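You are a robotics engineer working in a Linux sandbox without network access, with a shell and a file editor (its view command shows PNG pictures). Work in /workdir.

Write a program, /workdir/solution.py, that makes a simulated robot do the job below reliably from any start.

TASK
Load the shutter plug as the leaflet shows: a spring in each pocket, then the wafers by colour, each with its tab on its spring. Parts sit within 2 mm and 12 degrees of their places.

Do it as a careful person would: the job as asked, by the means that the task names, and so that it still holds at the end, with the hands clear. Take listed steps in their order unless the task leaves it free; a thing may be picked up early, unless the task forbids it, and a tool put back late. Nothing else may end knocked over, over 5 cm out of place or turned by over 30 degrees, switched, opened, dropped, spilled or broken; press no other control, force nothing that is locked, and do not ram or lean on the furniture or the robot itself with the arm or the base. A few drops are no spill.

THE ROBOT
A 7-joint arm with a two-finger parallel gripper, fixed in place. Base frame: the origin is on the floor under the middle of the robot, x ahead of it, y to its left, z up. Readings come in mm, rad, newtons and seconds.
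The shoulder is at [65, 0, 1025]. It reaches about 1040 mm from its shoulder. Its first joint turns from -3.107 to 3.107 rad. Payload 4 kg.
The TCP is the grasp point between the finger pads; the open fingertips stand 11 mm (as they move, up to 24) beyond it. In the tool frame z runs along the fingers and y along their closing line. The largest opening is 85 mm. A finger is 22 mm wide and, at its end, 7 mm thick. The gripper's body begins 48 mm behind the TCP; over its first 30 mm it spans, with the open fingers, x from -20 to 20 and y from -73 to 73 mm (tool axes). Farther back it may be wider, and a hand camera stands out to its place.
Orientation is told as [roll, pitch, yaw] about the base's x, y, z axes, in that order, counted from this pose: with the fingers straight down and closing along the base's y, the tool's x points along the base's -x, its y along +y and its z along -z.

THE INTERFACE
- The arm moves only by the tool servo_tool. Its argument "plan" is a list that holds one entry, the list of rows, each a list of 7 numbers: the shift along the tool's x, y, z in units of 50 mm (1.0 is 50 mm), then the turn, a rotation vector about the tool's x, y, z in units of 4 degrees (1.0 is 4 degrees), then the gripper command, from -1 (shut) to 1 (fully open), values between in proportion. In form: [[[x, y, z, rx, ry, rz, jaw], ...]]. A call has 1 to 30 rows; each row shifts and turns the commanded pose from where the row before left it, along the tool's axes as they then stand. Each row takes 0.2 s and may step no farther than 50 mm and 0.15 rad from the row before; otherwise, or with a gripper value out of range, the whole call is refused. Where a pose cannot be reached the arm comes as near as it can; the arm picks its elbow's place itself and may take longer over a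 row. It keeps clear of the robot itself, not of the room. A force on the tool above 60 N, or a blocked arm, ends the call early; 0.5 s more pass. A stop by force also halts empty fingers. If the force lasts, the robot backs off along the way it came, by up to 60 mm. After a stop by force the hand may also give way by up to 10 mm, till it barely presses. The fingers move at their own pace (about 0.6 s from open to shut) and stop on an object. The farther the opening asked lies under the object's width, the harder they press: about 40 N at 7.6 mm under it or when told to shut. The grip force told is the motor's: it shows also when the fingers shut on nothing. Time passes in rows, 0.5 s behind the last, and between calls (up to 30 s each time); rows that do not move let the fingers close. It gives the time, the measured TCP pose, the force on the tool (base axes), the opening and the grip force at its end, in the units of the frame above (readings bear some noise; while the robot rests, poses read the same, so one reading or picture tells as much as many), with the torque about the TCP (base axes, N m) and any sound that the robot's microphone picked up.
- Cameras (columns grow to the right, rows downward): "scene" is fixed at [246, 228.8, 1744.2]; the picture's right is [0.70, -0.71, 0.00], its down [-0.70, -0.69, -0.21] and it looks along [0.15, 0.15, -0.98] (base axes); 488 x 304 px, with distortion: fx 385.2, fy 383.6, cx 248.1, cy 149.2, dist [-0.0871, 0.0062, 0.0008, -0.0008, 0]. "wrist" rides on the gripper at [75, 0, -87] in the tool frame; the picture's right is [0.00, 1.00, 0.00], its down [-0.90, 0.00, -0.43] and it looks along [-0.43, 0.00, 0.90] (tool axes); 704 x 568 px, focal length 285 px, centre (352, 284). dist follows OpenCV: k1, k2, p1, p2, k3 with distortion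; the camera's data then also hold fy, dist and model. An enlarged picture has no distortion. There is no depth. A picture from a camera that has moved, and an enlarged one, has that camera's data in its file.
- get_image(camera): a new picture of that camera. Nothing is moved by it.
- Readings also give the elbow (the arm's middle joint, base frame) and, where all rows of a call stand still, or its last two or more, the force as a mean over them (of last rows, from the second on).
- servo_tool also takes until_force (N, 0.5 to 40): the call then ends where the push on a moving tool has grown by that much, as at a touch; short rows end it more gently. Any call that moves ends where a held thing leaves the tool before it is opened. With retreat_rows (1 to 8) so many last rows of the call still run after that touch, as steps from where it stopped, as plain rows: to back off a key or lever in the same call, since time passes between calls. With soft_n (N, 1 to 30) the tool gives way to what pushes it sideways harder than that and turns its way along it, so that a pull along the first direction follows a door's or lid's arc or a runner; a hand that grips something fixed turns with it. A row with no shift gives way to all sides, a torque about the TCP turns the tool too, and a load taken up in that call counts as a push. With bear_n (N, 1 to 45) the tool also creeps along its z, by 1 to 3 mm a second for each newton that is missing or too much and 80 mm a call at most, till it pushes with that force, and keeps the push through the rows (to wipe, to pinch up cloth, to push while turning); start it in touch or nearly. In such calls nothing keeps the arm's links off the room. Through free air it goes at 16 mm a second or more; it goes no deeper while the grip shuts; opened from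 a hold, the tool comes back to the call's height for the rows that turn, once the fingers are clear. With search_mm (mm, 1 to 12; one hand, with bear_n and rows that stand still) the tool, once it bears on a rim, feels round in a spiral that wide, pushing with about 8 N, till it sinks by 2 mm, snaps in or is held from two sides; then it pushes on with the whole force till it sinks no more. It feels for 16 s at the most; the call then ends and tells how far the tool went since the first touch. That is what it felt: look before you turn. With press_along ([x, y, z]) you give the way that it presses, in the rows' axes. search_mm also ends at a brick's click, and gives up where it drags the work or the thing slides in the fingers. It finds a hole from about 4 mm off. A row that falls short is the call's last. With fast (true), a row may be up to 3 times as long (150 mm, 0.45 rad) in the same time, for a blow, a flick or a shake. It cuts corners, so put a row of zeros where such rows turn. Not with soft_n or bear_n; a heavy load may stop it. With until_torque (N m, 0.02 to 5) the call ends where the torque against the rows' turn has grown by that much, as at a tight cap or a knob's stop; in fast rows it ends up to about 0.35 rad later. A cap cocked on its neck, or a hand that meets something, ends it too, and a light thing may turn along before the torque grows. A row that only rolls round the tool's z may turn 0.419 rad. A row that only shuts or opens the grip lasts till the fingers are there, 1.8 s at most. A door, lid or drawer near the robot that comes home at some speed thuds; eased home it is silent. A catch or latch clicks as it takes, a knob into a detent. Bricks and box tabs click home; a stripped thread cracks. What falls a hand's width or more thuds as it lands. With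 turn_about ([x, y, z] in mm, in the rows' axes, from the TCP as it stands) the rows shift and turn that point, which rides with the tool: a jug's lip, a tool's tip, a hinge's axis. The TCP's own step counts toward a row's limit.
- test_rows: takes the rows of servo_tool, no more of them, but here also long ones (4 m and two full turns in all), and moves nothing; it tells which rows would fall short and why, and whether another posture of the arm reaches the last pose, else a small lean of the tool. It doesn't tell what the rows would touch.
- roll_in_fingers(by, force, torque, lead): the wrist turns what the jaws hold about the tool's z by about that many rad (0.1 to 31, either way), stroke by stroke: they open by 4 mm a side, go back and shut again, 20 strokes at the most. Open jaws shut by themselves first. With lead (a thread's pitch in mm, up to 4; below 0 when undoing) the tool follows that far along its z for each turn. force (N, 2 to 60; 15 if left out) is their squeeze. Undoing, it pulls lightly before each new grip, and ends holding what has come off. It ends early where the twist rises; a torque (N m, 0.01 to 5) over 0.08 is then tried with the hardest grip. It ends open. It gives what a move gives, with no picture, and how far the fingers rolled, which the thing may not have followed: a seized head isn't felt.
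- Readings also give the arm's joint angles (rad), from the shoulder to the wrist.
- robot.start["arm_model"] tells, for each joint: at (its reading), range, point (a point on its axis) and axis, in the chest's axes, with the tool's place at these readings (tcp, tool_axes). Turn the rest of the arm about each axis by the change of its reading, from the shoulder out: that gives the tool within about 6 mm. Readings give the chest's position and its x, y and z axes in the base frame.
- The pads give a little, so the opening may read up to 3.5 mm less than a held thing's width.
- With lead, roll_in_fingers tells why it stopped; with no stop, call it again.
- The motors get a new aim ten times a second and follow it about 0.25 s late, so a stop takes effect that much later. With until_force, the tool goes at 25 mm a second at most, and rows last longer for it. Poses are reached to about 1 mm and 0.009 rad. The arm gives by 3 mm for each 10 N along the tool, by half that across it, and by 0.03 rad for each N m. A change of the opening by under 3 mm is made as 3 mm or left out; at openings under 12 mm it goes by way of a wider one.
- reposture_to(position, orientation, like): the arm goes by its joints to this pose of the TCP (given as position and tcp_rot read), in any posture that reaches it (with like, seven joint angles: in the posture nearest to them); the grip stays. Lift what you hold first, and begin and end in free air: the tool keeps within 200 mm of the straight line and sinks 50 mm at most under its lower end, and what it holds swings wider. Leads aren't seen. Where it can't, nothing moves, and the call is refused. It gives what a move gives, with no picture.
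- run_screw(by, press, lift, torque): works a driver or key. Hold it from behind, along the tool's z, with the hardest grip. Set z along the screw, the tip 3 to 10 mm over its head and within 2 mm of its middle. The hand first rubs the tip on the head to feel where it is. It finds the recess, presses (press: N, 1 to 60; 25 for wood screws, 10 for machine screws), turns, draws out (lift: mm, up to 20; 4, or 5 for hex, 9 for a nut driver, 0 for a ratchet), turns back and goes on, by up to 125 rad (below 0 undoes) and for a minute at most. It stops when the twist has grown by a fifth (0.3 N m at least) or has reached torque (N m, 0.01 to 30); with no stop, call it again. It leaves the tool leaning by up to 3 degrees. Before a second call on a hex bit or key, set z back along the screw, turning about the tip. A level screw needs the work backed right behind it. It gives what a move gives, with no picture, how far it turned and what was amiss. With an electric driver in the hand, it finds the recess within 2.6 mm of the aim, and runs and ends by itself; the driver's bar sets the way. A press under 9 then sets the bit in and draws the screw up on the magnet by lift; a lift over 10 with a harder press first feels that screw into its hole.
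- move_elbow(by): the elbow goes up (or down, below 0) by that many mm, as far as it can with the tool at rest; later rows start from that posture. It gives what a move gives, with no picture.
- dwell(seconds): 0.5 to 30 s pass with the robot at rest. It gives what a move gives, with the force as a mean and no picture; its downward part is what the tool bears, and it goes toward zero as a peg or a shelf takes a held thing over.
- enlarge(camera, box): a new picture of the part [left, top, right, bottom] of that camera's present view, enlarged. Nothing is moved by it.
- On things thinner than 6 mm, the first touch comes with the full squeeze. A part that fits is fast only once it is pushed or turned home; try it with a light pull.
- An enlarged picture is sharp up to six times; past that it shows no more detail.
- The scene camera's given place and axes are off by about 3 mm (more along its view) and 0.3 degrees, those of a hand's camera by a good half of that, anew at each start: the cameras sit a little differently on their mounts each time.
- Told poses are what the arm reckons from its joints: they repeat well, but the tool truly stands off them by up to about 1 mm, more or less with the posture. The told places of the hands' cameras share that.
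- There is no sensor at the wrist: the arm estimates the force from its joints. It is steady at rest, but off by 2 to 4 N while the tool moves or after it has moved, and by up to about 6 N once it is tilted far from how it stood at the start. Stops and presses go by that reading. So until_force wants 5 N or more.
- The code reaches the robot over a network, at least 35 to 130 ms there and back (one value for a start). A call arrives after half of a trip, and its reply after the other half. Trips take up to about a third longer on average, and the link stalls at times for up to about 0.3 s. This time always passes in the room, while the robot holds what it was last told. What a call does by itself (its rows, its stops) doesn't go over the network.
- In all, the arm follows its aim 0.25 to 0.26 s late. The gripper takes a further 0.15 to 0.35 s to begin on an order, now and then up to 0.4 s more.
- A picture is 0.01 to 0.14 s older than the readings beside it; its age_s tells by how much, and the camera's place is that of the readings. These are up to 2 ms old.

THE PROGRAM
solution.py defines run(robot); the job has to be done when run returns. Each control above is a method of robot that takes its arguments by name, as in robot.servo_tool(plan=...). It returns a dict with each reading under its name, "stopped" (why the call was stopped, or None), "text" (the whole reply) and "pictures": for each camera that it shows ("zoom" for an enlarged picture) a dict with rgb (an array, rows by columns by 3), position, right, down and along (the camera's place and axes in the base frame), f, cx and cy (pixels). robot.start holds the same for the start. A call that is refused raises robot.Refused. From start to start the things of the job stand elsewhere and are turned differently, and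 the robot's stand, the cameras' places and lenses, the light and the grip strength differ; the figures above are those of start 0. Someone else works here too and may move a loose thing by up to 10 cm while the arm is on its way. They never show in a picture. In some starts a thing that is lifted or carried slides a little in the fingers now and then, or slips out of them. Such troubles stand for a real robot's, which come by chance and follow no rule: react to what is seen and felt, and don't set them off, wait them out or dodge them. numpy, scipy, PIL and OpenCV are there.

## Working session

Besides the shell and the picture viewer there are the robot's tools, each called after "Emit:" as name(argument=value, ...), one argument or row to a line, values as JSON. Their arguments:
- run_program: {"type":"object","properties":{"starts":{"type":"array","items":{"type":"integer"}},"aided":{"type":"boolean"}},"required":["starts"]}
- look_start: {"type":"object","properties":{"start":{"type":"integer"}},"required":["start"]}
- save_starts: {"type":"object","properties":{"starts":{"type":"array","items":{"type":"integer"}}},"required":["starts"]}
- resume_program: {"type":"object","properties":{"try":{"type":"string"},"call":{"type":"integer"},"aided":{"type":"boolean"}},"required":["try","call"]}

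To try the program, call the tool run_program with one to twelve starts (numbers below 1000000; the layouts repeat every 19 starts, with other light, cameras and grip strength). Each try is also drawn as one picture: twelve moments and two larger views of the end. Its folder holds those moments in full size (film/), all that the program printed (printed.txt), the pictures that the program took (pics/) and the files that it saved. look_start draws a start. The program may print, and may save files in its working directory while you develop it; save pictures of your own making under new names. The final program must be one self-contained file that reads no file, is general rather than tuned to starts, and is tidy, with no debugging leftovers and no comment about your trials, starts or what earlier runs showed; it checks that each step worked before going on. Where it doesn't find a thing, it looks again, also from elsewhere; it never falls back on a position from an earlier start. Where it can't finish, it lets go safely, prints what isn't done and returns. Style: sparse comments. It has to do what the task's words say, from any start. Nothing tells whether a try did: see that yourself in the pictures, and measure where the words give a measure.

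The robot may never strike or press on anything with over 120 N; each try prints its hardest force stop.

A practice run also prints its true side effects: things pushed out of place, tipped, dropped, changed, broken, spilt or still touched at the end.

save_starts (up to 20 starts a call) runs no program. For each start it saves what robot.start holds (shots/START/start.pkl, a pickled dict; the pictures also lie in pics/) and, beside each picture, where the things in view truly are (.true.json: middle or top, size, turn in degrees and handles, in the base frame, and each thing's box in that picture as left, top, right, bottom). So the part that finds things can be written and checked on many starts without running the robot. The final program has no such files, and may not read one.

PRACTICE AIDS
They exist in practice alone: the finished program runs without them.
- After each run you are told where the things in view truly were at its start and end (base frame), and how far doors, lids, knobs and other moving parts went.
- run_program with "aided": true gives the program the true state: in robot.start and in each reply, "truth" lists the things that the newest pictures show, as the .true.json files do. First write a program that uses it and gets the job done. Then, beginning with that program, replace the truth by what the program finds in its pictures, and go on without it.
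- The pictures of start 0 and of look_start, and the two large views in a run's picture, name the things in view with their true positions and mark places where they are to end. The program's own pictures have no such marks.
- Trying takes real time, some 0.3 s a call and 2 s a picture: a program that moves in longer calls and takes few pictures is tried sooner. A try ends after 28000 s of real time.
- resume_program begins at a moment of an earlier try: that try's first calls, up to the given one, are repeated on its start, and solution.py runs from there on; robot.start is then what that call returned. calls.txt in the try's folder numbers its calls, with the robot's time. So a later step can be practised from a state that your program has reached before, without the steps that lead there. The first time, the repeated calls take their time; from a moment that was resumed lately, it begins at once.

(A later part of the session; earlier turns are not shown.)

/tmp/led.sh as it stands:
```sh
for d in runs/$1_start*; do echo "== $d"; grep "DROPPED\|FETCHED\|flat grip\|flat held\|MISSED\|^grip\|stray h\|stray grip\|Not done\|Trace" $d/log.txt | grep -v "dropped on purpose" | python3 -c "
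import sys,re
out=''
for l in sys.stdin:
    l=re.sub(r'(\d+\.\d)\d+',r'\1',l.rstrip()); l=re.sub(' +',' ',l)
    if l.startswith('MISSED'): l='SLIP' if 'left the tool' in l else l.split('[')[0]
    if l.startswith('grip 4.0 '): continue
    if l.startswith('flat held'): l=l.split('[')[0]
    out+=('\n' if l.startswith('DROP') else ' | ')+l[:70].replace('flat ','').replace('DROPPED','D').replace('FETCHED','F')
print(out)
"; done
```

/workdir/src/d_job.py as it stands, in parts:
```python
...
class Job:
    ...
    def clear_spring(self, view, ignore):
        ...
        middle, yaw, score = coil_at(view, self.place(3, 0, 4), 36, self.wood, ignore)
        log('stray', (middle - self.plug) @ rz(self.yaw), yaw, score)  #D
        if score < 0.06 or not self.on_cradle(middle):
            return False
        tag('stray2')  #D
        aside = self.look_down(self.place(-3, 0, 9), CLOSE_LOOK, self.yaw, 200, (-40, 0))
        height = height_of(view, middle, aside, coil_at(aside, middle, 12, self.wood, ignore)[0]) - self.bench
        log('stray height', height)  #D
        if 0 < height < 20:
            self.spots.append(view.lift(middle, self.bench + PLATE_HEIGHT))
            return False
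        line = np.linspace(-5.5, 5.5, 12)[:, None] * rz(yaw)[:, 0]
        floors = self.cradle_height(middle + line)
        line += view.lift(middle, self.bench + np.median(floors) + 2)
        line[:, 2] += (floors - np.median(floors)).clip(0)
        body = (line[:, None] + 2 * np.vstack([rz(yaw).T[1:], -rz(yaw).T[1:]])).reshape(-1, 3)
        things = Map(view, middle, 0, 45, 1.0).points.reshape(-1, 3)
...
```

```bash
cd /workdir && bash /tmp/led.sh 085
```

```text
== runs/085_start10
 | F 53.9 0 | F 106.6 0
D 1 0 17 -27 8 138.0 | F 215.1 1
D 2 1 38 25 8 249.5 | grip 0.6 -79.7 10 19.5 [ 30.0 26.3 -28. ] 179.7 | held 11.6  | F 403.9 1
D 3 7 9 12 47 427.1 | grip 1.5 13.2 -7 14.4 [ 11.4 62.3 -36. ] 71.7 | held 4.0  | F 590.4 1 | SLIP | grip 4.0 271.2 -3 19.0 [ 20.5 -67.0 -36. ] 83.7 | held 11.2  | F 737.2 2
D 5 1 -28 -26 8 766.7 | grip 2.5 90.2 7 15.0 [-20.8 -25.2 -28. ] 179.7 | held 11.2  | F 907.2 1
D 6 2 20 -23 8 934.4 | grip 3.5 78.2 7 19.5 [ 11.3 -25.2 -28. ] 191.7 | held 11.6  | F 1091.0 1
D 7 0 35 -24 8 1119.7 | grip -1.8 90 8 15.0 [ 26.6 -21.7 -28. ] 179.7 | held 11.2  | F 1278.8 1
D 8 4 4 -26 8 1308.8 | grip 4.0 90 8 19.0 [ -2.7 -28.4 -28. ] 188.7 | held 11.2  | F 1455.3 1
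D 9 3 -13 29 8 1470.3 | grip 4.0 -9.7 0 14.0 [-12.5 49.8 -36. ] 89.7 | held 4.0  | F 1623.4 1 | Not done (enough). Counted from the blue end, springs [2, 3, 4, 5, 6] 
== runs/085_start11
 | F 52.9 0 | F 98.6 0
D 1 4 4 -22 8 123.8 | grip 2.7 80.9 7 19.4 [ -7.7 -23.9 -28. ] 189.0 | held 11.1  | F 253.7 1
D 2 0 -19 -25 8 282.3 | grip -2.3 99.9 5 15.5 [-26.4 -20.9 -28. ] 165.0 | MISSED something is in the way of the fingers  | stray height 19.3 | grip -2.4 -80.0 -5 15.5 [-26.4 -21.1 -28. ] 165.0 | MISSED something is in the way of the fingers  | grip -2.4 -80.0 -7 15.5 [-26.5 -21.1 -28. ] 165.0 | held 11.5  | F 542.8 3
D 3 5 -26 37 0 571.3 | grip 3.7 83.9 -8 19.3 [-17.9 38.3 -36. ] 186.0 | held 11.1  | grip 4.0 90.9 0 19.0 [ -7. -114.0 -36. ] 189.0 | held 11.1  | F 798.6 1
D 4 5 4 -38 0 828.3 | grip 3.1 90 8 19.0 [ -4.1 -37.4 -36. ] 180.0 | held 11.1  | F 965.5 1
D 5 5 6 -37 0 996.6 | grip 2.8 90 8 19.0 [ -3.3 -36.9 -36. ] 180.0 | held 11.1  | F 1124.8 1
D 6 7 23 -10 47 1144.7 | grip 4.0 270 0 19.0 [ 66.9 -62.0 -36. ] 69.0 | held 11.1  | F 1284.9 1
D 7 2 -22 -26 8 1313.3 | grip 4.0 270 -5 19.0 [-15.1 -29.6 -28. ] 162.0 | held 11.5  | F 1465.7 1
D 8 0 26 28 8 1480.2 | grip 4.0 270 0 19.0 [ 29.1 62.1 -36. ] 90.0 | held 11.1  | F 1623.9 1 | Not done (enough). Counted from the blue end, springs [2, 3, 4, 5, 6] 
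== runs/085_start12
 | F 58.0 0 | F 104.8 0
D 1 5 -22 34 0 137.3 | grip -0.3 44.8 0.0 | F 189.4 1
D 2 7 -21 10 47 207.4 | grip 3.8 49.8 5 18.9 [-43.0 42.2 -36. ] 45.1 | held 3.8  | F 364.7 1
D 3 6 -47 6 8 391.2 | grip 0.6 -135.1 -3 14.5 [-40.6 0.2 -28. ] 135.1 | held 3.8  | F 541.1 1
D 4 6 -45 10 8 569.8 | grip 1.3 -135.1 -5 18.5 [-52.7 11.0 -28. ] 165.1 | held 3.8  | F 721.3 1
D 5 3 -4 28 8 750.3 | grip 4.0 -85.1 5 19.2 [-10.8 29.0 -28. ] 180.1 | held 11.2  | F 914.8 1
D 6 1 -17 26 8 942.4 | grip 4.0 49.8 5 18.9 [ -4.2 43.3 -36. ] 45.1 | held 3.8  | F 1095.7 1
D 7 0 0 -28 8 1121.0 | grip 1.2 103.8 7 19.6 [ -8.6 -24.1 -28. ] 156.1 | held 11.2  | F 1253.3 1
D 8 4 11 30 8 1284.7 | grip 4.0 270 8 19.0 [ 43.0 57.1 -36. ] 108.1 | held 11.2  | F 1452.6 1
D 9 4 -11 -30 8 1480.8 | grip 4.0 270 -8 19.0 [ -4.3 -30.3 -28. ] 165.1 | held 11.2  | F 1634.5 1 | Not done (enough). Counted from the blue end, springs [2, 3, 4, 5, 6] 
== runs/085_start13
 | F 47.6 0 | grip 3.2 224.8 0.0 | F 93.5 0
D 1 4 0 -28 8 119.2 | grip 3.2 116.8 5 19.6 [ -6.3 -26.6 -28. ] 153.1 | held 11.5  | F 265.9 1
D 2 3 -35 -22 8 290.2 | grip -5.5 242.8 0 | F 374.4 1
D 3 7 31 10 47 390.2 | grip 4.0 270 0 19.0 [ 47.3 73.6 -36. ] 72.1 | held 11.3  | F 513.7 1
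D 4 3 23 -27 8 541.8 | grip 1.4 116.8 7 19.6 [ 15.7 -22.9 -28. ] 153.1 | held 11.5  | F 686.6 1
D 5 6 -38 -5 8 713.0 | grip 4.0 90 -7 19.0 [-52.1 15.7 -23.1] 198.1 | held 0.0  | MISSED the fingers do not hold the part  | SLIP | grip 1.6 180 -9 14.0 [-52.3 15.8 -28. ] 198.1 | held 4.1  | F 905.9 3
D 6 6 -45 2 8 935.0 | grip 0.7 161.8 0 | F 1021.1 1
D 7 2 -33 -22 8 1049.2 | grip -0.0 90 8 15.0 [-23.4 -22.0 -28. ] 180.1 | held 11.3  | F 1199.2 1
D 8 5 -7 -37 0 1224.8 | grip 2.2 224.8 0.0 | F 1259.9 1
D 9 6 -46 -1 8 1286.6 | grip 2.2 134.8 0 | F 1379.0 1
D 10 5 -43 -35 0 1403.5 | grip 1.7 224.8 0.0 | F 1433.5 1
D 11 3 -2 30 8 1454.7 | grip 4.0 90 -5 19.0 [-18.8 42.6 -36. ] 180.1 | held 11.3  | SLIP | grip 4.0 90 0 19.0 [ 0.1 -93.1 -36. ] 180.1 | held 11.3  | SLIP | grip 4.0 90 0 19.0 [ 7.0 -93.4 -36. ] 180.1 | held 11.3  | F 1752.8 3 | Not done (enough). Counted from the blue end, springs [2, 3, 4, 5, 6] 
== runs/085_start14
 | F 53.2 0 | F 97.0 0
D 1 1 -17 25 8 111.2 | grip 4.0 270 0 19.0 [-28.5 70.9 -36. ] 101.8 | held 11.2  | F 251.8 1
D 2 4 -25 -29 8 275.0 | grip 1.8 90 8 19.0 [-34.2 -30.9 -28. ] 188.8 | held 11.2  | F 420.8 1
D 3 0 21 28 8 447.4 | grip -4.4 104.1 0 15.6 [ 28.9 23.2 -28. ] 155.8 | MISSED the fingers have no room at the spring  | F 510.4 2
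D 4 1 -10 -29 8 536.9 | F 614.2 1
D 5 4 30 25 8 640.7 | grip -2.7 -80.8 7 15.4 [ 25.6 17.9 -28. ] 155.8 | MISSED the fingers have no room at the spring  | F 703.4 2
D 6 5 3 -34 0 727.7 | grip -0.6 225.1 0.0 | F 762.0 1
D 7 0 -34 28 8 778.0 | grip -1.9 -14.8 10 14.6 [-33.7 23.8 -28. ] 89.8 | held 0.0  | MISSED the fingers do not hold the part  | SLIP | grip -2.9 -77.8 7 15.5 [ 25.8 17.8 -28. ] 152.8 | MISSED the fingers have no room at the spring  | grip 4.0 270 0 19.0 [ 61.0 75.3 -36. ] 59.8 | held 11.2  | F 1000.1 4
D 8 4 21 -30 8 1022.8 | grip -1.7 -14.8 10 14.6 [-32.7 24.0 -28. ] 89.8 | held 0.0  | MISSED the fingers do not hold the part  | SLIP | grip 4.0 90 8 19.0 [ 10.9 -28.7 -28. ] 176.8 | held 11.2  | F 1232.0 3
D 9 2 -14 24 8 1246.4 | grip -2.4 -11.8 10 14.1 [-35.9 24.0 -28. ] 86.8 | held 0.0  | MISSED the fingers do not hold the part  | grip -3.0 -74.8 7 15.6 [ 25.6 17.7 -28. ] 149.8 | MISSED the fingers have no room at the spring  | grip 1.7 108.1 -9 19.6 [ -7.6 21.2 -28. ] 161.8 | held 11.5  | F 1465.0 3
D 10 4 -5 -28 8 1487.7 | grip -2.4 -8.8 10 14.0 [-35.8 23.9 -28. ] 83.8 | held 0.0  | MISSED the fingers do not hold the part  | grip 0.9 127.1 7 19.1 [-11.9 -22.4 -28. ] 137.8 | held 7.1  | SLIP | grip -2.1 -11.8 10 14.1 [-35.6 24.1 -28. ] 86.8 | held 0.0  | MISSED the fingers do not hold the part  | grip -2.8 -77.8 7 15.5 [ 25.5 17.9 -28. ] 152.8 | MISSED the fingers have no room at the spring  | grip 4.0 180.1 5 14.0 [-15.1 -29.9 -28. ] 89.8 | held 4.0  | F 1838.9 5 | Not done (enough). Counted from the blue end, springs [2, 3, 4, 5, 6] 
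== runs/085_start15
 | F 59.6 0 | F 101.7 0
D 1 7 8 14 47 120.1 | grip 4.0 270 8 19.0 [ 5.5 42.7 -36. ] 188.9 | held 11.2  | F 290.9 1 | SLIP | grip 2.6 -102.9 7 19.6 [ 10.0 26.1 -28. ] 197.9 | held 11.2  | SLIP | grip 4.0 208.0 5 16.6 [ 68.4 -15.0 -36. ] 146.9 | held 4.0  | F 534.1 3
D 3 6 -51 -5 8 565.3 | grip 0.8 216.0 -7 17.7 [-50.4 -11.3 -28. ] 113.9 | held 4.0  | F 719.8 1
D 4 5 -21 -36 0 746.0 | grip 2.1 90.0 8 19.0 [-29.5 -36.5 -36. ] 179.9 | held 11.2  | F 901.6 1
D 5 5 -40 -38 0 933.3 | grip 2.3 225.0 0.0 | F 968.3 1 | SLIP | grip 4.0 270 0 19.0 [-11.8 -72.5 -36. ] 89.9 | held 11.2  | SLIP | F 1106.6 3
D 7 4 3 -25 8 1128.6 | grip 3.9 225.0 0 | F 1209.3 1
D 8 2 -27 -26 8 1237.1 | grip 2.3 72.0 7 15.6 [-20.4 -23.8 -28. ] 197.9 | held 11.7  | MISSED the fingers do not hold the part  | SLIP | F 1401.2 3
D 9 0 16 -24 8 1431.9 | grip 3.2 225.0 0 | F 1511.8 1 | Not done (enough). Counted from the blue end, springs [2, 3, 4, 5, 6] 
== runs/085_start16
 | F 52.9 0 | SLIP | F 87.4 1 | F 133.7 1
D 1 4 -16 -25 8 158.9 | grip 4.0 -179.9 0 14.0 [-71.6 23.6 -36. ] 179.9 | held 4.0  | F 304.6 1 | SLIP | grip -3.2 69.0 5 19.7 [ -9.7 -21.7 -28. ] 200.9 | MISSED the fingers have no room at the spring  | grip 2.5 216.0 7 17.7 [ 0.8 -38.0 -36. ] 53.9 | held 3.5  | grip 4.0 90 0 19.0 [ 48.8 -83.1 -36. ] 179.9 | held 11.2  | F 575.9 3
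D 3 0 18 27 8 595.9 | F 687.4 1 | SLIP | F 727.9 2
D 5 5 -28 -36 0 758.0 | grip 0.0 225.0 0.0 | F 788.3 1
D 6 6 -47 5 8 817.3 | grip 0.9 228.0 -9 14.8 [-45.0 -5.0 -28. ] 101.9 | held 4.0  | SLIP | grip -0.1 74.0 10 19.6 [ -9.4 -21.8 -28. ] 200.9 | held 0.0  | MISSED the fingers do not hold the part  | SLIP | grip -3.9 270 -10 15.0 [-24.7 -17.9 -28. ] 158.9 | MISSED the fingers have no room at the spring  | grip -6.7 190.0 10 14.0 [ 23.7 -11.2 -28. ] 89.9 | MISSED the fingers have no room at the spring  | grip 0.9 66.0 7 19.6 [-10.3 -22.6 -28. ] 203.9 | held 0.0  | MISSED the fingers do not hold the part  | SLIP | grip 0.5 68.0 10 19.6 [-10.1 -23.1 -28. ] 206.9 | held 11.5  | F 1186.0 8
D 7 5 11 -36 0 1215.0 | grip -0.4 270 -8 15.0 [-23.0 -18.9 -28. ] 167.9 | held 11.2  | F 1359.1 1
D 8 7 35 11 47 1377.6 | grip 1.9 105.0 7 19.6 [ 18.9 -37.5 -36. ] 164.9 | held 11.5  | F 1524.7 1 | Not done (enough). Counted from the blue end, springs [2, 3, 4, 5, 6] 
== runs/085_start9
 | F 50.9 0 | F 98.3 0
D 1 4 -26 -23 8 123.6 | grip -0.7 224.7 0 | F 209.8 1
D 2 5 -27 34 0 236.8 | grip -0.2 44.7 0.0 | F 279.7 1
D 3 4 32 -24 8 309.7 | grip 0.8 90 8 15.0 [ 23.9 -23.7 -28. ] 180.2 | held 11.2  | F 439.5 1 | SLIP | F 474.7 2
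D 5 5 -10 -35 0 499.3 | grip -0.0 224.7 0.0 | F 534.0 1
D 6 4 -14 29 8 565.4 | grip 3.6 270 8 19.0 [-16.8 48.2 -36. ] 153.2 | held 11.2  | F 710.6 1
D 7 5 -40 -35 0 740.0 | grip 1.1 90 9 19.0 [-47.0 -34.5 -36. ] 180.2 | held 11.2  | F 872.8 1
D 8 4 -25 30 8 897.1 | grip 3.7 32.7 0 | SLIP | SLIP | F 1067.5 3
D 9 1 -14 -28 8 1091.8 | grip 0.5 -84.2 -3 15.3 [-22.9 -26.3 -28. ] 159.2 | held 11.2  | F 1196.6 1
D 10 2 -1 26 8 1216.5 | grip 1.3 110.7 -8 19.7 [ 7.8 22.0 -28. ] 159.2 | held 11.6  | F 1356.6 1
D 11 7 6 -12 47 1376.8 | grip 4.0 270 0 19.0 [ -0.0 -79.7 -36. ] 78.2 | held 11.2  | F 1522.1 1 | Not done (enough). Counted from the blue end, springs [2, 3, 4, 5, 6] 
```

```bash
cd /workdir && sed -i 's/if 0 < height < 20:/if 0 < height < 28:/' src/d_job.py && ./build.sh && cp -r src src_086
```

```text
1898 solution.py
```

Emit:
run_program(
  starts=[6000,6001,6002,6003,6004,6005,6006,6007,6008,6009,6010,6011],
)

```text
start 6000: the program ran to its end; ended at 690 s after 456 calls; force stops 0; side effects: none; picture: runs/086_start6000/film.png
truly, at the start (base frame, mm): brass wafer middle [374.0, 202.0, 763.0], turned -31.0 degrees; spring holder middle [318.0, 453.0, 750.0], turned -45.0 degrees; shutter plug middle [460.0, 354.0, 776.0], turned -45.0 degrees; leaflet middle [551.0, 513.0, 873.0], turned -48.0 degrees
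truly, at the end (base frame, mm): wafer spring middle [471.0, 353.0, 778.0], turned -87.0 degrees; copper wafer middle [466.0, 349.0, 778.0], turned -46.0 degrees; wafer spring middle [446.0, 356.0, 778.0], turned 179.0 degrees; brass wafer middle [469.0, 342.0, 778.0], turned 137.0 degrees; wafer spring middle [453.0, 372.0, 778.0], turned 63.0 degrees; steel wafer middle [460.0, 351.0, 778.0], turned 135.0 degrees; wafer spring middle [462.0, 363.0, 778.0], turned 138.0 degrees; steel wafer middle [457.0, 358.0, 778.0], turned -46.0 degrees; wafer spring middle [465.0, 337.0, 778.0], turned -97.0 degrees; copper wafer middle [448.0, 367.0, 778.0], turned -45.0 degrees; wafer spring middle [455.0, 347.0, 778.0], turned 165.0 degrees; brass wafer middle [451.0, 360.0, 778.0], turned 135.0 degrees; shutter plug middle [459.0, 354.0, 776.0], turned -45.0 degrees; leaflet middle [551.0, 513.0, 873.0], turned -48.0 degrees; spring holder middle [318.0, 453.0, 750.0], turned -45.0 degrees; wafer holder middle [432.0, 164.0, 749.0], turned -31.0 degrees

start 6001: the program ran to its end; ended at 1774 s after 1134 calls; force stops 0; side effects: none; picture: runs/086_start6001/film.png
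truly, at the start (base frame, mm): copper wafer middle [715.0, 322.0, 763.0], turned -43.0 degrees; wafer spring middle [380.0, 540.0, 746.0], turned -70.0 degrees; wafer spring middle [413.0, 518.0, 746.0], turned -102.0 degrees; copper wafer middle [695.0, 341.0, 763.0], turned -43.0 degrees; wafer spring middle [425.0, 492.0, 742.0], turned -137.0 degrees; shutter plug middle [460.0, 424.0, 776.0], turned -45.0 degrees; spring holder middle [309.0, 372.0, 750.0], turned -41.0 degrees; wafer holder middle [663.0, 369.0, 749.0], turned -43.0 degrees
truly, at the end (base frame, mm): wafer spring middle [471.0, 424.0, 778.0], turned 129.0 degrees; copper wafer middle [467.0, 419.0, 778.0], turned -45.0 degrees; wafer spring middle [447.0, 427.0, 778.0], turned 123.0 degrees; brass wafer middle [470.0, 413.0, 779.0], turned 135.0 degrees; wafer spring middle [456.0, 418.0, 778.0], turned 90.0 degrees; steel wafer middle [460.0, 422.0, 778.0], turned 135.0 degrees; wafer spring middle [462.0, 433.0, 778.0], turned -59.0 degrees; steel wafer middle [458.0, 429.0, 778.0], turned -45.0 degrees; wafer spring middle [453.0, 442.0, 778.0], turned 156.0 degrees; copper wafer middle [448.0, 438.0, 778.0], turned -45.0 degrees; wafer spring middle [464.0, 407.0, 782.0], turned -86.0 degrees; brass wafer middle [451.0, 431.0, 778.0], turned 135.0 degrees; shutter plug middle [459.0, 425.0, 776.0], turned -45.0 degrees; spring holder middle [309.0, 372.0, 750.0], turned -41.0 degrees; leaflet middle [543.0, 692.0, 873.0], turned -43.0 degrees; wafer holder middle [662.0, 369.0, 749.0], turned -43.0 degrees

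start 6002: the program ran to its end; ended at 1564 s after 1007 calls; force stops 0; side effects: none; picture: runs/086_start6002/film.png
truly, at the start (base frame, mm): copper wafer middle [736.0, 263.0, 763.0], turned -26.0 degrees; wafer spring middle [362.0, 593.0, 746.0], turned -124.0 degrees; brass wafer middle [635.0, 313.0, 763.0], turned -26.0 degrees; steel wafer middle [685.0, 288.0, 763.0], turned -26.0 degrees; steel wafer middle [660.0, 300.0, 763.0], turned -26.0 degrees; copper wafer middle [711.0, 276.0, 763.0], turned -26.0 degrees; brass wafer middle [610.0, 325.0, 763.0], turned -26.0 degrees; shutter plug middle [530.0, 424.0, 776.0], turned -45.0 degrees; wafer holder middle [672.0, 293.0, 749.0], turned -26.0 degrees; spring holder middle [389.0, 523.0, 750.0], turned -45.0 degrees
truly, at the end (base frame, mm): wafer spring middle [517.0, 426.0, 778.0], turned 88.0 degrees; copper wafer middle [538.0, 419.0, 778.0], turned -45.0 degrees; wafer spring middle [527.0, 417.0, 778.0], turned 151.0 degrees; brass wafer middle [540.0, 412.0, 778.0], turned 136.0 degrees; wafer spring middle [543.0, 423.0, 778.0], turned 13.0 degrees; steel wafer middle [531.0, 421.0, 778.0], turned 135.0 degrees; wafer spring middle [524.0, 442.0, 778.0], turned 145.0 degrees; steel wafer middle [529.0, 428.0, 779.0], turned -45.0 degrees; wafer spring middle [536.0, 408.0, 778.0], turned -118.0 degrees; copper wafer middle [519.0, 437.0, 778.0], turned -45.0 degrees; wafer spring middle [533.0, 432.0, 778.0], turned -151.0 degrees; brass wafer middle [522.0, 431.0, 779.0], turned 135.0 degrees; shutter plug middle [530.0, 424.0, 776.0], turned -45.0 degrees; spring holder middle [389.0, 523.0, 750.0], turned -45.0 degrees; wafer holder middle [671.0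, 293.0, 749.0], turned -26.0 degrees; leaflet middle [667.0, 680.0, 873.0], turned -55.0 degrees

start 6003: the program ran to its end; ended at 873 s after 536 calls; force stops 0; side effects: none; picture: runs/086_start6003/film.png
truly, at the start (base frame, mm): wafer spring middle [284.0, 681.0, 746.0], turned 17.0 degrees; copper wafer middle [569.0, 274.0, 763.0], turned -28.0 degrees; wafer spring middle [223.0, 639.0, 746.0], turned 162.0 degrees; brass wafer middle [470.0, 327.0, 763.0], turned -28.0 degrees; wafer spring middle [294.0, 573.0, 746.0], turned 73.0 degrees; steel wafer middle [519.0, 301.0, 763.0], turned -28.0 degrees; steel wafer middle [495.0, 314.0, 763.0], turned -28.0 degrees; wafer spring middle [402.0, 617.0, 746.0], turned 128.0 degrees; copper wafer middle [544.0, 287.0, 763.0], turned -28.0 degrees; brass wafer middle [445.0, 340.0, 763.0], turned -28.0 degrees; wafer holder middle [506.0, 306.0, 749.0], turned -28.0 degrees; shutter plug middle [460.0, 495.0, 776.0], turned -45.0 degrees; spring holder middle [318.0, 594.0, 750.0], turned -45.0 degrees; leaflet middle [706.0, 607.0, 873.0], turned -58.0 degrees
truly, at the end (base frame, mm): wafer spring middle [465.0, 479.0, 778.0], turned -108.0 degrees; copper wafer middle [467.0, 490.0, 778.0], turned -45.0 degrees; wafer spring middle [471.0, 495.0, 778.0], turned 168.0 degrees; brass wafer middle [469.0, 484.0, 778.0], turned 135.0 degrees; wafer spring middle [462.0, 504.0, 778.0], turned 146.0 degrees; steel wafer middle [460.0, 493.0, 779.0], turned 134.0 degrees; wafer spring middle [453.0, 513.0, 778.0], turned -148.0 degrees; steel wafer middle [457.0, 499.0, 778.0], turned -45.0 degrees; wafer spring middle [456.0, 488.0, 778.0], turned -122.0 degrees;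 copper wafer middle [448.0, 509.0, 778.0], turned -45.0 degrees; wafer spring middle [446.0, 498.0, 778.0], turned -44.0 degrees; brass wafer middle [451.0, 502.0, 778.0], turned 135.0 degrees; shutter plug middle [459.0, 496.0, 776.0], turned -45.0 degrees; leaflet middle [706.0, 607.0, 873.0], turned -58.0 degrees; spring holder middle [318.0, 594.0, 750.0], turned -45.0 degrees; wafer holder middle [507.0, 305.0, 749.0], turned -28.0 degrees

start 6004: the program ran to its end; ended at 793 s after 492 calls; force stops 0; side effects: none; picture: runs/086_start6004/film.png
truly, at the start (base frame, mm): spring holder middle [318.0, 523.0, 750.0], turned -45.0 degrees; shutter plug middle [460.0, 424.0, 776.0], turned -45.0 degrees
truly, at the end (base frame, mm): wafer spring middle [456.0, 417.0, 778.0], turned -91.0 degrees; copper wafer middle [467.0, 419.0, 778.0], turned -45.0 degrees; wafer spring middle [465.0, 408.0, 778.0], turned 161.0 degrees; brass wafer middle [470.0, 412.0, 779.0], turned 134.0 degrees; wafer spring middle [447.0, 426.0, 778.0], turned -149.0 degrees; steel wafer middle [460.0, 422.0, 778.0], turned 135.0 degrees; wafer spring middle [462.0, 433.0, 778.0], turned 90.0 degrees; steel wafer middle [458.0, 428.0, 778.0], turned -45.0 degrees; wafer spring middle [472.0, 424.0, 778.0], turned -61.0 degrees; copper wafer middle [448.0, 437.0, 778.0], turned -45.0 degrees; wafer spring middle [453.0, 442.0, 778.0], turned 150.0 degrees; brass wafer middle [451.0, 431.0, 778.0], turned 135.0 degrees; shutter plug middle [459.0, 424.0, 776.0], turned -45.0 degrees; leaflet middle [679.0, 510.0, 873.0], turned -48.0 degrees; spring holder middle [318.0, 523.0, 750.0], turned -45.0 degrees; wafer holder middle [608.0, 243.0,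 749.0], turned -56.0 degrees

start 6005: the program ran to its end; ended at 776 s after 489 calls; force stops 0; side effects: none; picture: runs/086_start6005/film.png
truly, at the start (base frame, mm): shutter plug middle [460.0, 424.0, 776.0], turned -45.0 degrees; spring holder middle [318.0, 523.0, 750.0], turned -45.0 degrees
truly, at the end (base frame, mm): wafer spring middle [472.0, 424.0, 778.0], turned -119.0 degrees; copper wafer middle [467.0, 419.0, 778.0], turned -45.0 degrees; wafer spring middle [463.0, 433.0, 778.0], turned 112.0 degrees; brass wafer middle [470.0, 412.0, 778.0], turned 135.0 degrees; wafer spring middle [456.0, 417.0, 778.0], turned -74.0 degrees; steel wafer middle [461.0, 422.0, 778.0], turned 135.0 degrees; wafer spring middle [454.0, 442.0, 778.0], turned 179.0 degrees; steel wafer middle [458.0, 428.0, 778.0], turned -45.0 degrees; wafer spring middle [466.0, 408.0, 778.0], turned -180.0 degrees; copper wafer middle [449.0, 437.0, 778.0], turned -45.0 degrees; wafer spring middle [447.0, 426.0, 778.0], turned -90.0 degrees; brass wafer middle [452.0, 431.0, 778.0], turned 135.0 degrees; shutter plug middle [460.0, 424.0, 776.0], turned -45.0 degrees; leaflet middle [656.0, 551.0, 873.0], turned -28.0 degrees; spring holder middle [318.0, 523.0, 750.0], turned -45.0 degrees; wafer holder middle [506.0, 241.0, 749.0], turned -65.0 degrees

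start 6006: the program ran to its end; ended at 703 s after 452 calls; force stops 0; side effects: none; picture: runs/086_start6006/film.png
truly, at the start (base frame, mm): brass wafer middle [642.0, 374.0, 763.0], turned -68.0 degrees; steel wafer middle [662.0, 322.0, 763.0], turned -68.0 degrees; steel wafer middle [652.0, 348.0, 763.0], turned -68.0 degrees; wafer spring middle [346.0, 486.0, 746.0], turned 57.0 degrees; brass wafer middle [631.0, 400.0, 763.0], turned -68.0 degrees
truly, at the end (base frame, mm): wafer spring middle [506.0, 460.0, 778.0], turned 129.0 degrees; copper wafer middle [501.0, 455.0, 778.0], turned -45.0 degrees; wafer spring middle [481.0, 462.0, 778.0], turned -179.0 degrees; brass wafer middle [504.0, 449.0, 779.0], turned 136.0 degrees; wafer spring middle [499.0, 444.0, 778.0], turned 1.0 degrees; steel wafer middle [495.0, 458.0, 779.0], turned 135.0 degrees; wafer spring middle [497.0, 469.0, 778.0], turned -104.0 degrees; steel wafer middle [492.0, 464.0, 778.0], turned -45.0 degrees; wafer spring middle [487.0, 478.0, 778.0], turned 175.0 degrees; copper wafer middle [483.0, 473.0, 778.0], turned -44.0 degrees; wafer spring middle [490.0, 453.0, 778.0], turned 61.0 degrees; brass wafer middle [485.0, 467.0, 778.0], turned 135.0 degrees; shutter plug middle [494.0, 461.0, 776.0], turned -45.0 degrees; spring holder middle [354.0, 559.0, 750.0], turned -45.0 degrees; wafer holder middle [656.0, 334.0, 749.0], turned -68.0 degrees; leaflet middle [759.0, 594.0, 873.0], turned -24.0 degrees

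start 6007: the program ran to its end; ended at 707 s after 444 calls; force stops 0; side effects: none; picture: runs/086_start6007/film.png
truly, at the start (base frame, mm): copper wafer middle [599.0, 186.0, 763.0], turned -27.0 degrees; brass wafer middle [499.0, 237.0, 763.0], turned -27.0 degrees; steel wafer middle [549.0, 212.0, 763.0], turned -27.0 degrees; steel wafer middle [524.0, 224.0, 763.0], turned -27.0 degrees; copper wafer middle [574.0, 199.0, 763.0], turned -27.0 degrees; brass wafer middle [474.0, 249.0, 763.0], turned -27.0 degrees; spring holder middle [389.0, 453.0, 750.0], turned -45.0 degrees
truly, at the end (base frame, mm): wafer spring middle [518.0, 355.0, 778.0], turned -60.0 degrees; copper wafer middle [538.0, 347.0, 779.0], turned -46.0 degrees; wafer spring middle [525.0, 371.0, 778.0], turned -126.0 degrees; brass wafer middle [541.0, 341.0, 778.0], turned 135.0 degrees; wafer spring middle [533.0, 362.0, 778.0], turned 152.0 degrees; steel wafer middle [532.0, 350.0, 778.0], turned 135.0 degrees; wafer spring middle [536.0, 336.0, 778.0], turned 141.0 degrees; steel wafer middle [529.0, 357.0, 778.0], turned -45.0 degrees; wafer spring middle [527.0, 346.0, 778.0], turned -60.0 degrees; copper wafer middle [520.0, 366.0, 778.0], turned -45.0 degrees; wafer spring middle [543.0, 352.0, 778.0], turned -35.0 degrees; brass wafer middle [523.0, 359.0, 778.0], turned 135.0 degrees; shutter plug middle [531.0, 353.0, 776.0], turned -45.0 degrees; wafer holder middle [536.0, 216.0, 749.0], turned -27.0 degrees; leaflet middle [634.0, 573.0, 873.0], turned -52.0 degrees; spring holder middle [389.0, 453.0, 750.0], turned -45.0 degrees

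start 6008: the program ran to its end; ended at 878 s after 541 calls; force stops 0; side effects: none; picture: runs/086_start6008/film.png
truly, at the start (base frame, mm): brass wafer middle [413.0, 225.0, 763.0], turned -44.0 degrees; steel wafer middle [453.0, 187.0, 763.0], turned -44.0 degrees; steel wafer middle [433.0, 206.0, 763.0], turned -44.0 degrees; copper wafer middle [474.0, 167.0, 763.0], turned -44.0 degrees; brass wafer middle [393.0, 245.0, 763.0], turned -44.0 degrees; spring holder middle [305.0, 450.0, 750.0], turned -47.0 degrees; shutter plug middle [460.0, 354.0, 776.0], turned -45.0 degrees; leaflet middle [559.0, 499.0, 873.0], turned -59.0 degrees; wafer holder middle [442.0, 195.0, 749.0], turned -44.0 degrees
truly, at the end (base frame, mm): wafer spring middle [462.0, 363.0, 778.0], turned 119.0 degrees; copper wafer middle [466.0, 349.0, 778.0], turned -46.0 degrees; wafer spring middle [464.0, 338.0, 778.0], turned -8.0 degrees; brass wafer middle [469.0, 342.0, 778.0], turned 135.0 degrees; wafer spring middle [453.0, 372.0, 778.0], turned -119.0 degrees; steel wafer middle [460.0, 351.0, 778.0], turned 135.0 degrees; wafer spring middle [471.0, 353.0, 778.0], turned 135.0 degrees; steel wafer middle [457.0, 358.0, 778.0], turned -45.0 degrees; wafer spring middle [455.0, 347.0, 778.0], turned 90.0 degrees; copper wafer middle [448.0, 367.0, 778.0], turned -46.0 degrees; wafer spring middle [446.0, 356.0, 778.0], turned -91.0 degrees; brass wafer middle [450.0, 361.0, 778.0], turned 135.0 degrees; shutter plug middle [459.0, 354.0, 776.0], turned -45.0 degrees; leaflet middle [559.0, 499.0, 873.0], turned -59.0 degrees; wafer holder middle [442.0, 195.0, 749.0], turned -44.0 degrees; spring holder middle [305.0, 450.0, 750.0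], turned -47.0 degrees

start 6009: the program ran to its end; ended at 878 s after 548 calls; force stops 0; side effects: none; picture: runs/086_start6009/film.png
truly, at the start (base frame, mm): copper wafer middle [696.0, 278.0, 763.0], turned -23.0 degrees; brass wafer middle [593.0, 322.0, 763.0], turned -23.0 degrees; steel wafer middle [645.0, 300.0, 763.0], turned -23.0 degrees; steel wafer middle [619.0, 311.0, 763.0], turned -23.0 degrees; copper wafer middle [671.0, 289.0, 763.0], turned -23.0 degrees; brass wafer middle [568.0, 333.0, 763.0], turned -23.0 degrees; spring holder middle [424.0, 559.0, 750.0], turned -45.0 degrees; shutter plug middle [566.0, 460.0, 776.0], turned -45.0 degrees; wafer holder middle [632.0, 305.0, 749.0], turned -23.0 degrees
truly, at the end (base frame, mm): wafer spring middle [569.0, 467.0, 778.0], turned 2.0 degrees; copper wafer middle [574.0, 453.0, 778.0], turned -44.0 degrees; wafer spring middle [572.0, 443.0, 778.0], turned 61.0 degrees; brass wafer middle [576.0, 447.0, 778.0], turned 135.0 degrees; wafer spring middle [578.0, 458.0, 778.0], turned 34.0 degrees; steel wafer middle [567.0, 456.0, 779.0], turned 135.0 degrees; wafer spring middle [563.0, 452.0, 778.0], turned 134.0 degrees; steel wafer middle [564.0, 463.0, 779.0], turned -45.0 degrees; wafer spring middle [560.0, 477.0, 778.0], turned 28.0 degrees; copper wafer middle [555.0, 472.0, 778.0], turned -45.0 degrees; wafer spring middle [553.0, 461.0, 778.0], turned 61.0 degrees; brass wafer middle [558.0, 465.0, 778.0], turned 135.0 degrees; shutter plug middle [566.0, 459.0, 776.0], turned -45.0 degrees; wafer holder middle [632.0, 305.0, 749.0], turned -23.0 degrees; spring holder middle [424.0, 559.0, 750.0], turned -45.0 degrees; leaflet middle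 [748.0, 660.0, 873.0], turned -43.0 degrees

start 6010: the program ran to its end; ended at 670 s after 428 calls; force stops 0; side effects: none; picture: runs/086_start6010/film.png
truly, at the start (base frame, mm): brass wafer middle [522.0, 232.0, 763.0], turned -61.0 degrees; steel wafer middle [550.0, 183.0, 763.0], turned -61.0 degrees; steel wafer middle [536.0, 207.0, 763.0], turned -61.0 degrees; copper wafer middle [564.0, 159.0, 763.0], turned -61.0 degrees; brass wafer middle [509.0, 256.0, 763.0], turned -61.0 degrees; spring holder middle [460.0, 453.0, 750.0], turned -45.0 degrees; shutter plug middle [601.0, 354.0, 776.0], turned -45.0 degrees; wafer holder middle [542.0, 194.0, 749.0], turned -61.0 degrees
truly, at the end (base frame, mm): wafer spring middle [607.0, 337.0, 778.0], turned 12.0 degrees; copper wafer middle [609.0, 348.0, 778.0], turned -45.0 degrees; wafer spring middle [598.0, 346.0, 778.0], turned -179.0 degrees; brass wafer middle [611.0, 341.0, 778.0], turned 135.0 degrees; wafer spring middle [589.0, 355.0, 778.0], turned -73.0 degrees; steel wafer middle [602.0, 351.0, 778.0], turned 135.0 degrees; wafer spring middle [613.0, 353.0, 778.0], turned -31.0 degrees; steel wafer middle [599.0, 357.0, 778.0], turned -45.0 degrees; wafer spring middle [604.0, 362.0, 778.0], turned 26.0 degrees; copper wafer middle [591.0, 366.0, 778.0], turned -45.0 degrees; wafer spring middle [595.0, 371.0, 778.0], turned 47.0 degrees; brass wafer middle [593.0, 359.0, 778.0], turned 135.0 degrees; shutter plug middle [601.0, 354.0, 776.0], turned -45.0 degrees; wafer holder middle [542.0, 194.0, 749.0], turned -61.0 degrees; spring holder middle [460.0, 453.0, 750.0], turned -45.0 degrees; leaflet middle [763.0, 583.0, 873.0], turned -38.0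 degrees

start 6011: the program ran to its end; ended at 746 s after 454 calls; force stops 0; side effects: none; picture: runs/086_start6011/film.png
truly, at the start (base frame, mm): wafer holder middle [428.0, 303.0, 749.0], turned -48.0 degrees
truly, at the end (base frame, mm): wafer spring middle [507.0, 459.0, 778.0], turned 128.0 degrees; copper wafer middle [502.0, 454.0, 779.0], turned -45.0 degrees; wafer spring middle [498.0, 468.0, 778.0], turned 119.0 degrees; brass wafer middle [505.0, 448.0, 778.0], turned 137.0 degrees; wafer spring middle [482.0, 461.0, 778.0], turned 180.0 degrees; steel wafer middle [496.0, 457.0, 778.0], turned 135.0 degrees; wafer spring middle [491.0, 452.0, 778.0], turned -22.0 degrees; steel wafer middle [493.0, 463.0, 778.0], turned -45.0 degrees; wafer spring middle [489.0, 477.0, 778.0], turned 134.0 degrees; copper wafer middle [484.0, 472.0, 778.0], turned -45.0 degrees; wafer spring middle [501.0, 443.0, 778.0], turned 30.0 degrees; brass wafer middle [487.0, 466.0, 778.0], turned 135.0 degrees; shutter plug middle [495.0, 460.0, 776.0], turned -45.0 degrees; leaflet middle [669.0, 514.0, 873.0], turned -38.0 degrees; wafer holder middle [428.0, 302.0, 749.0], turned -48.0 degrees; spring holder middle [354.0, 559.0, 750.0], turned -45.0 degrees
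```

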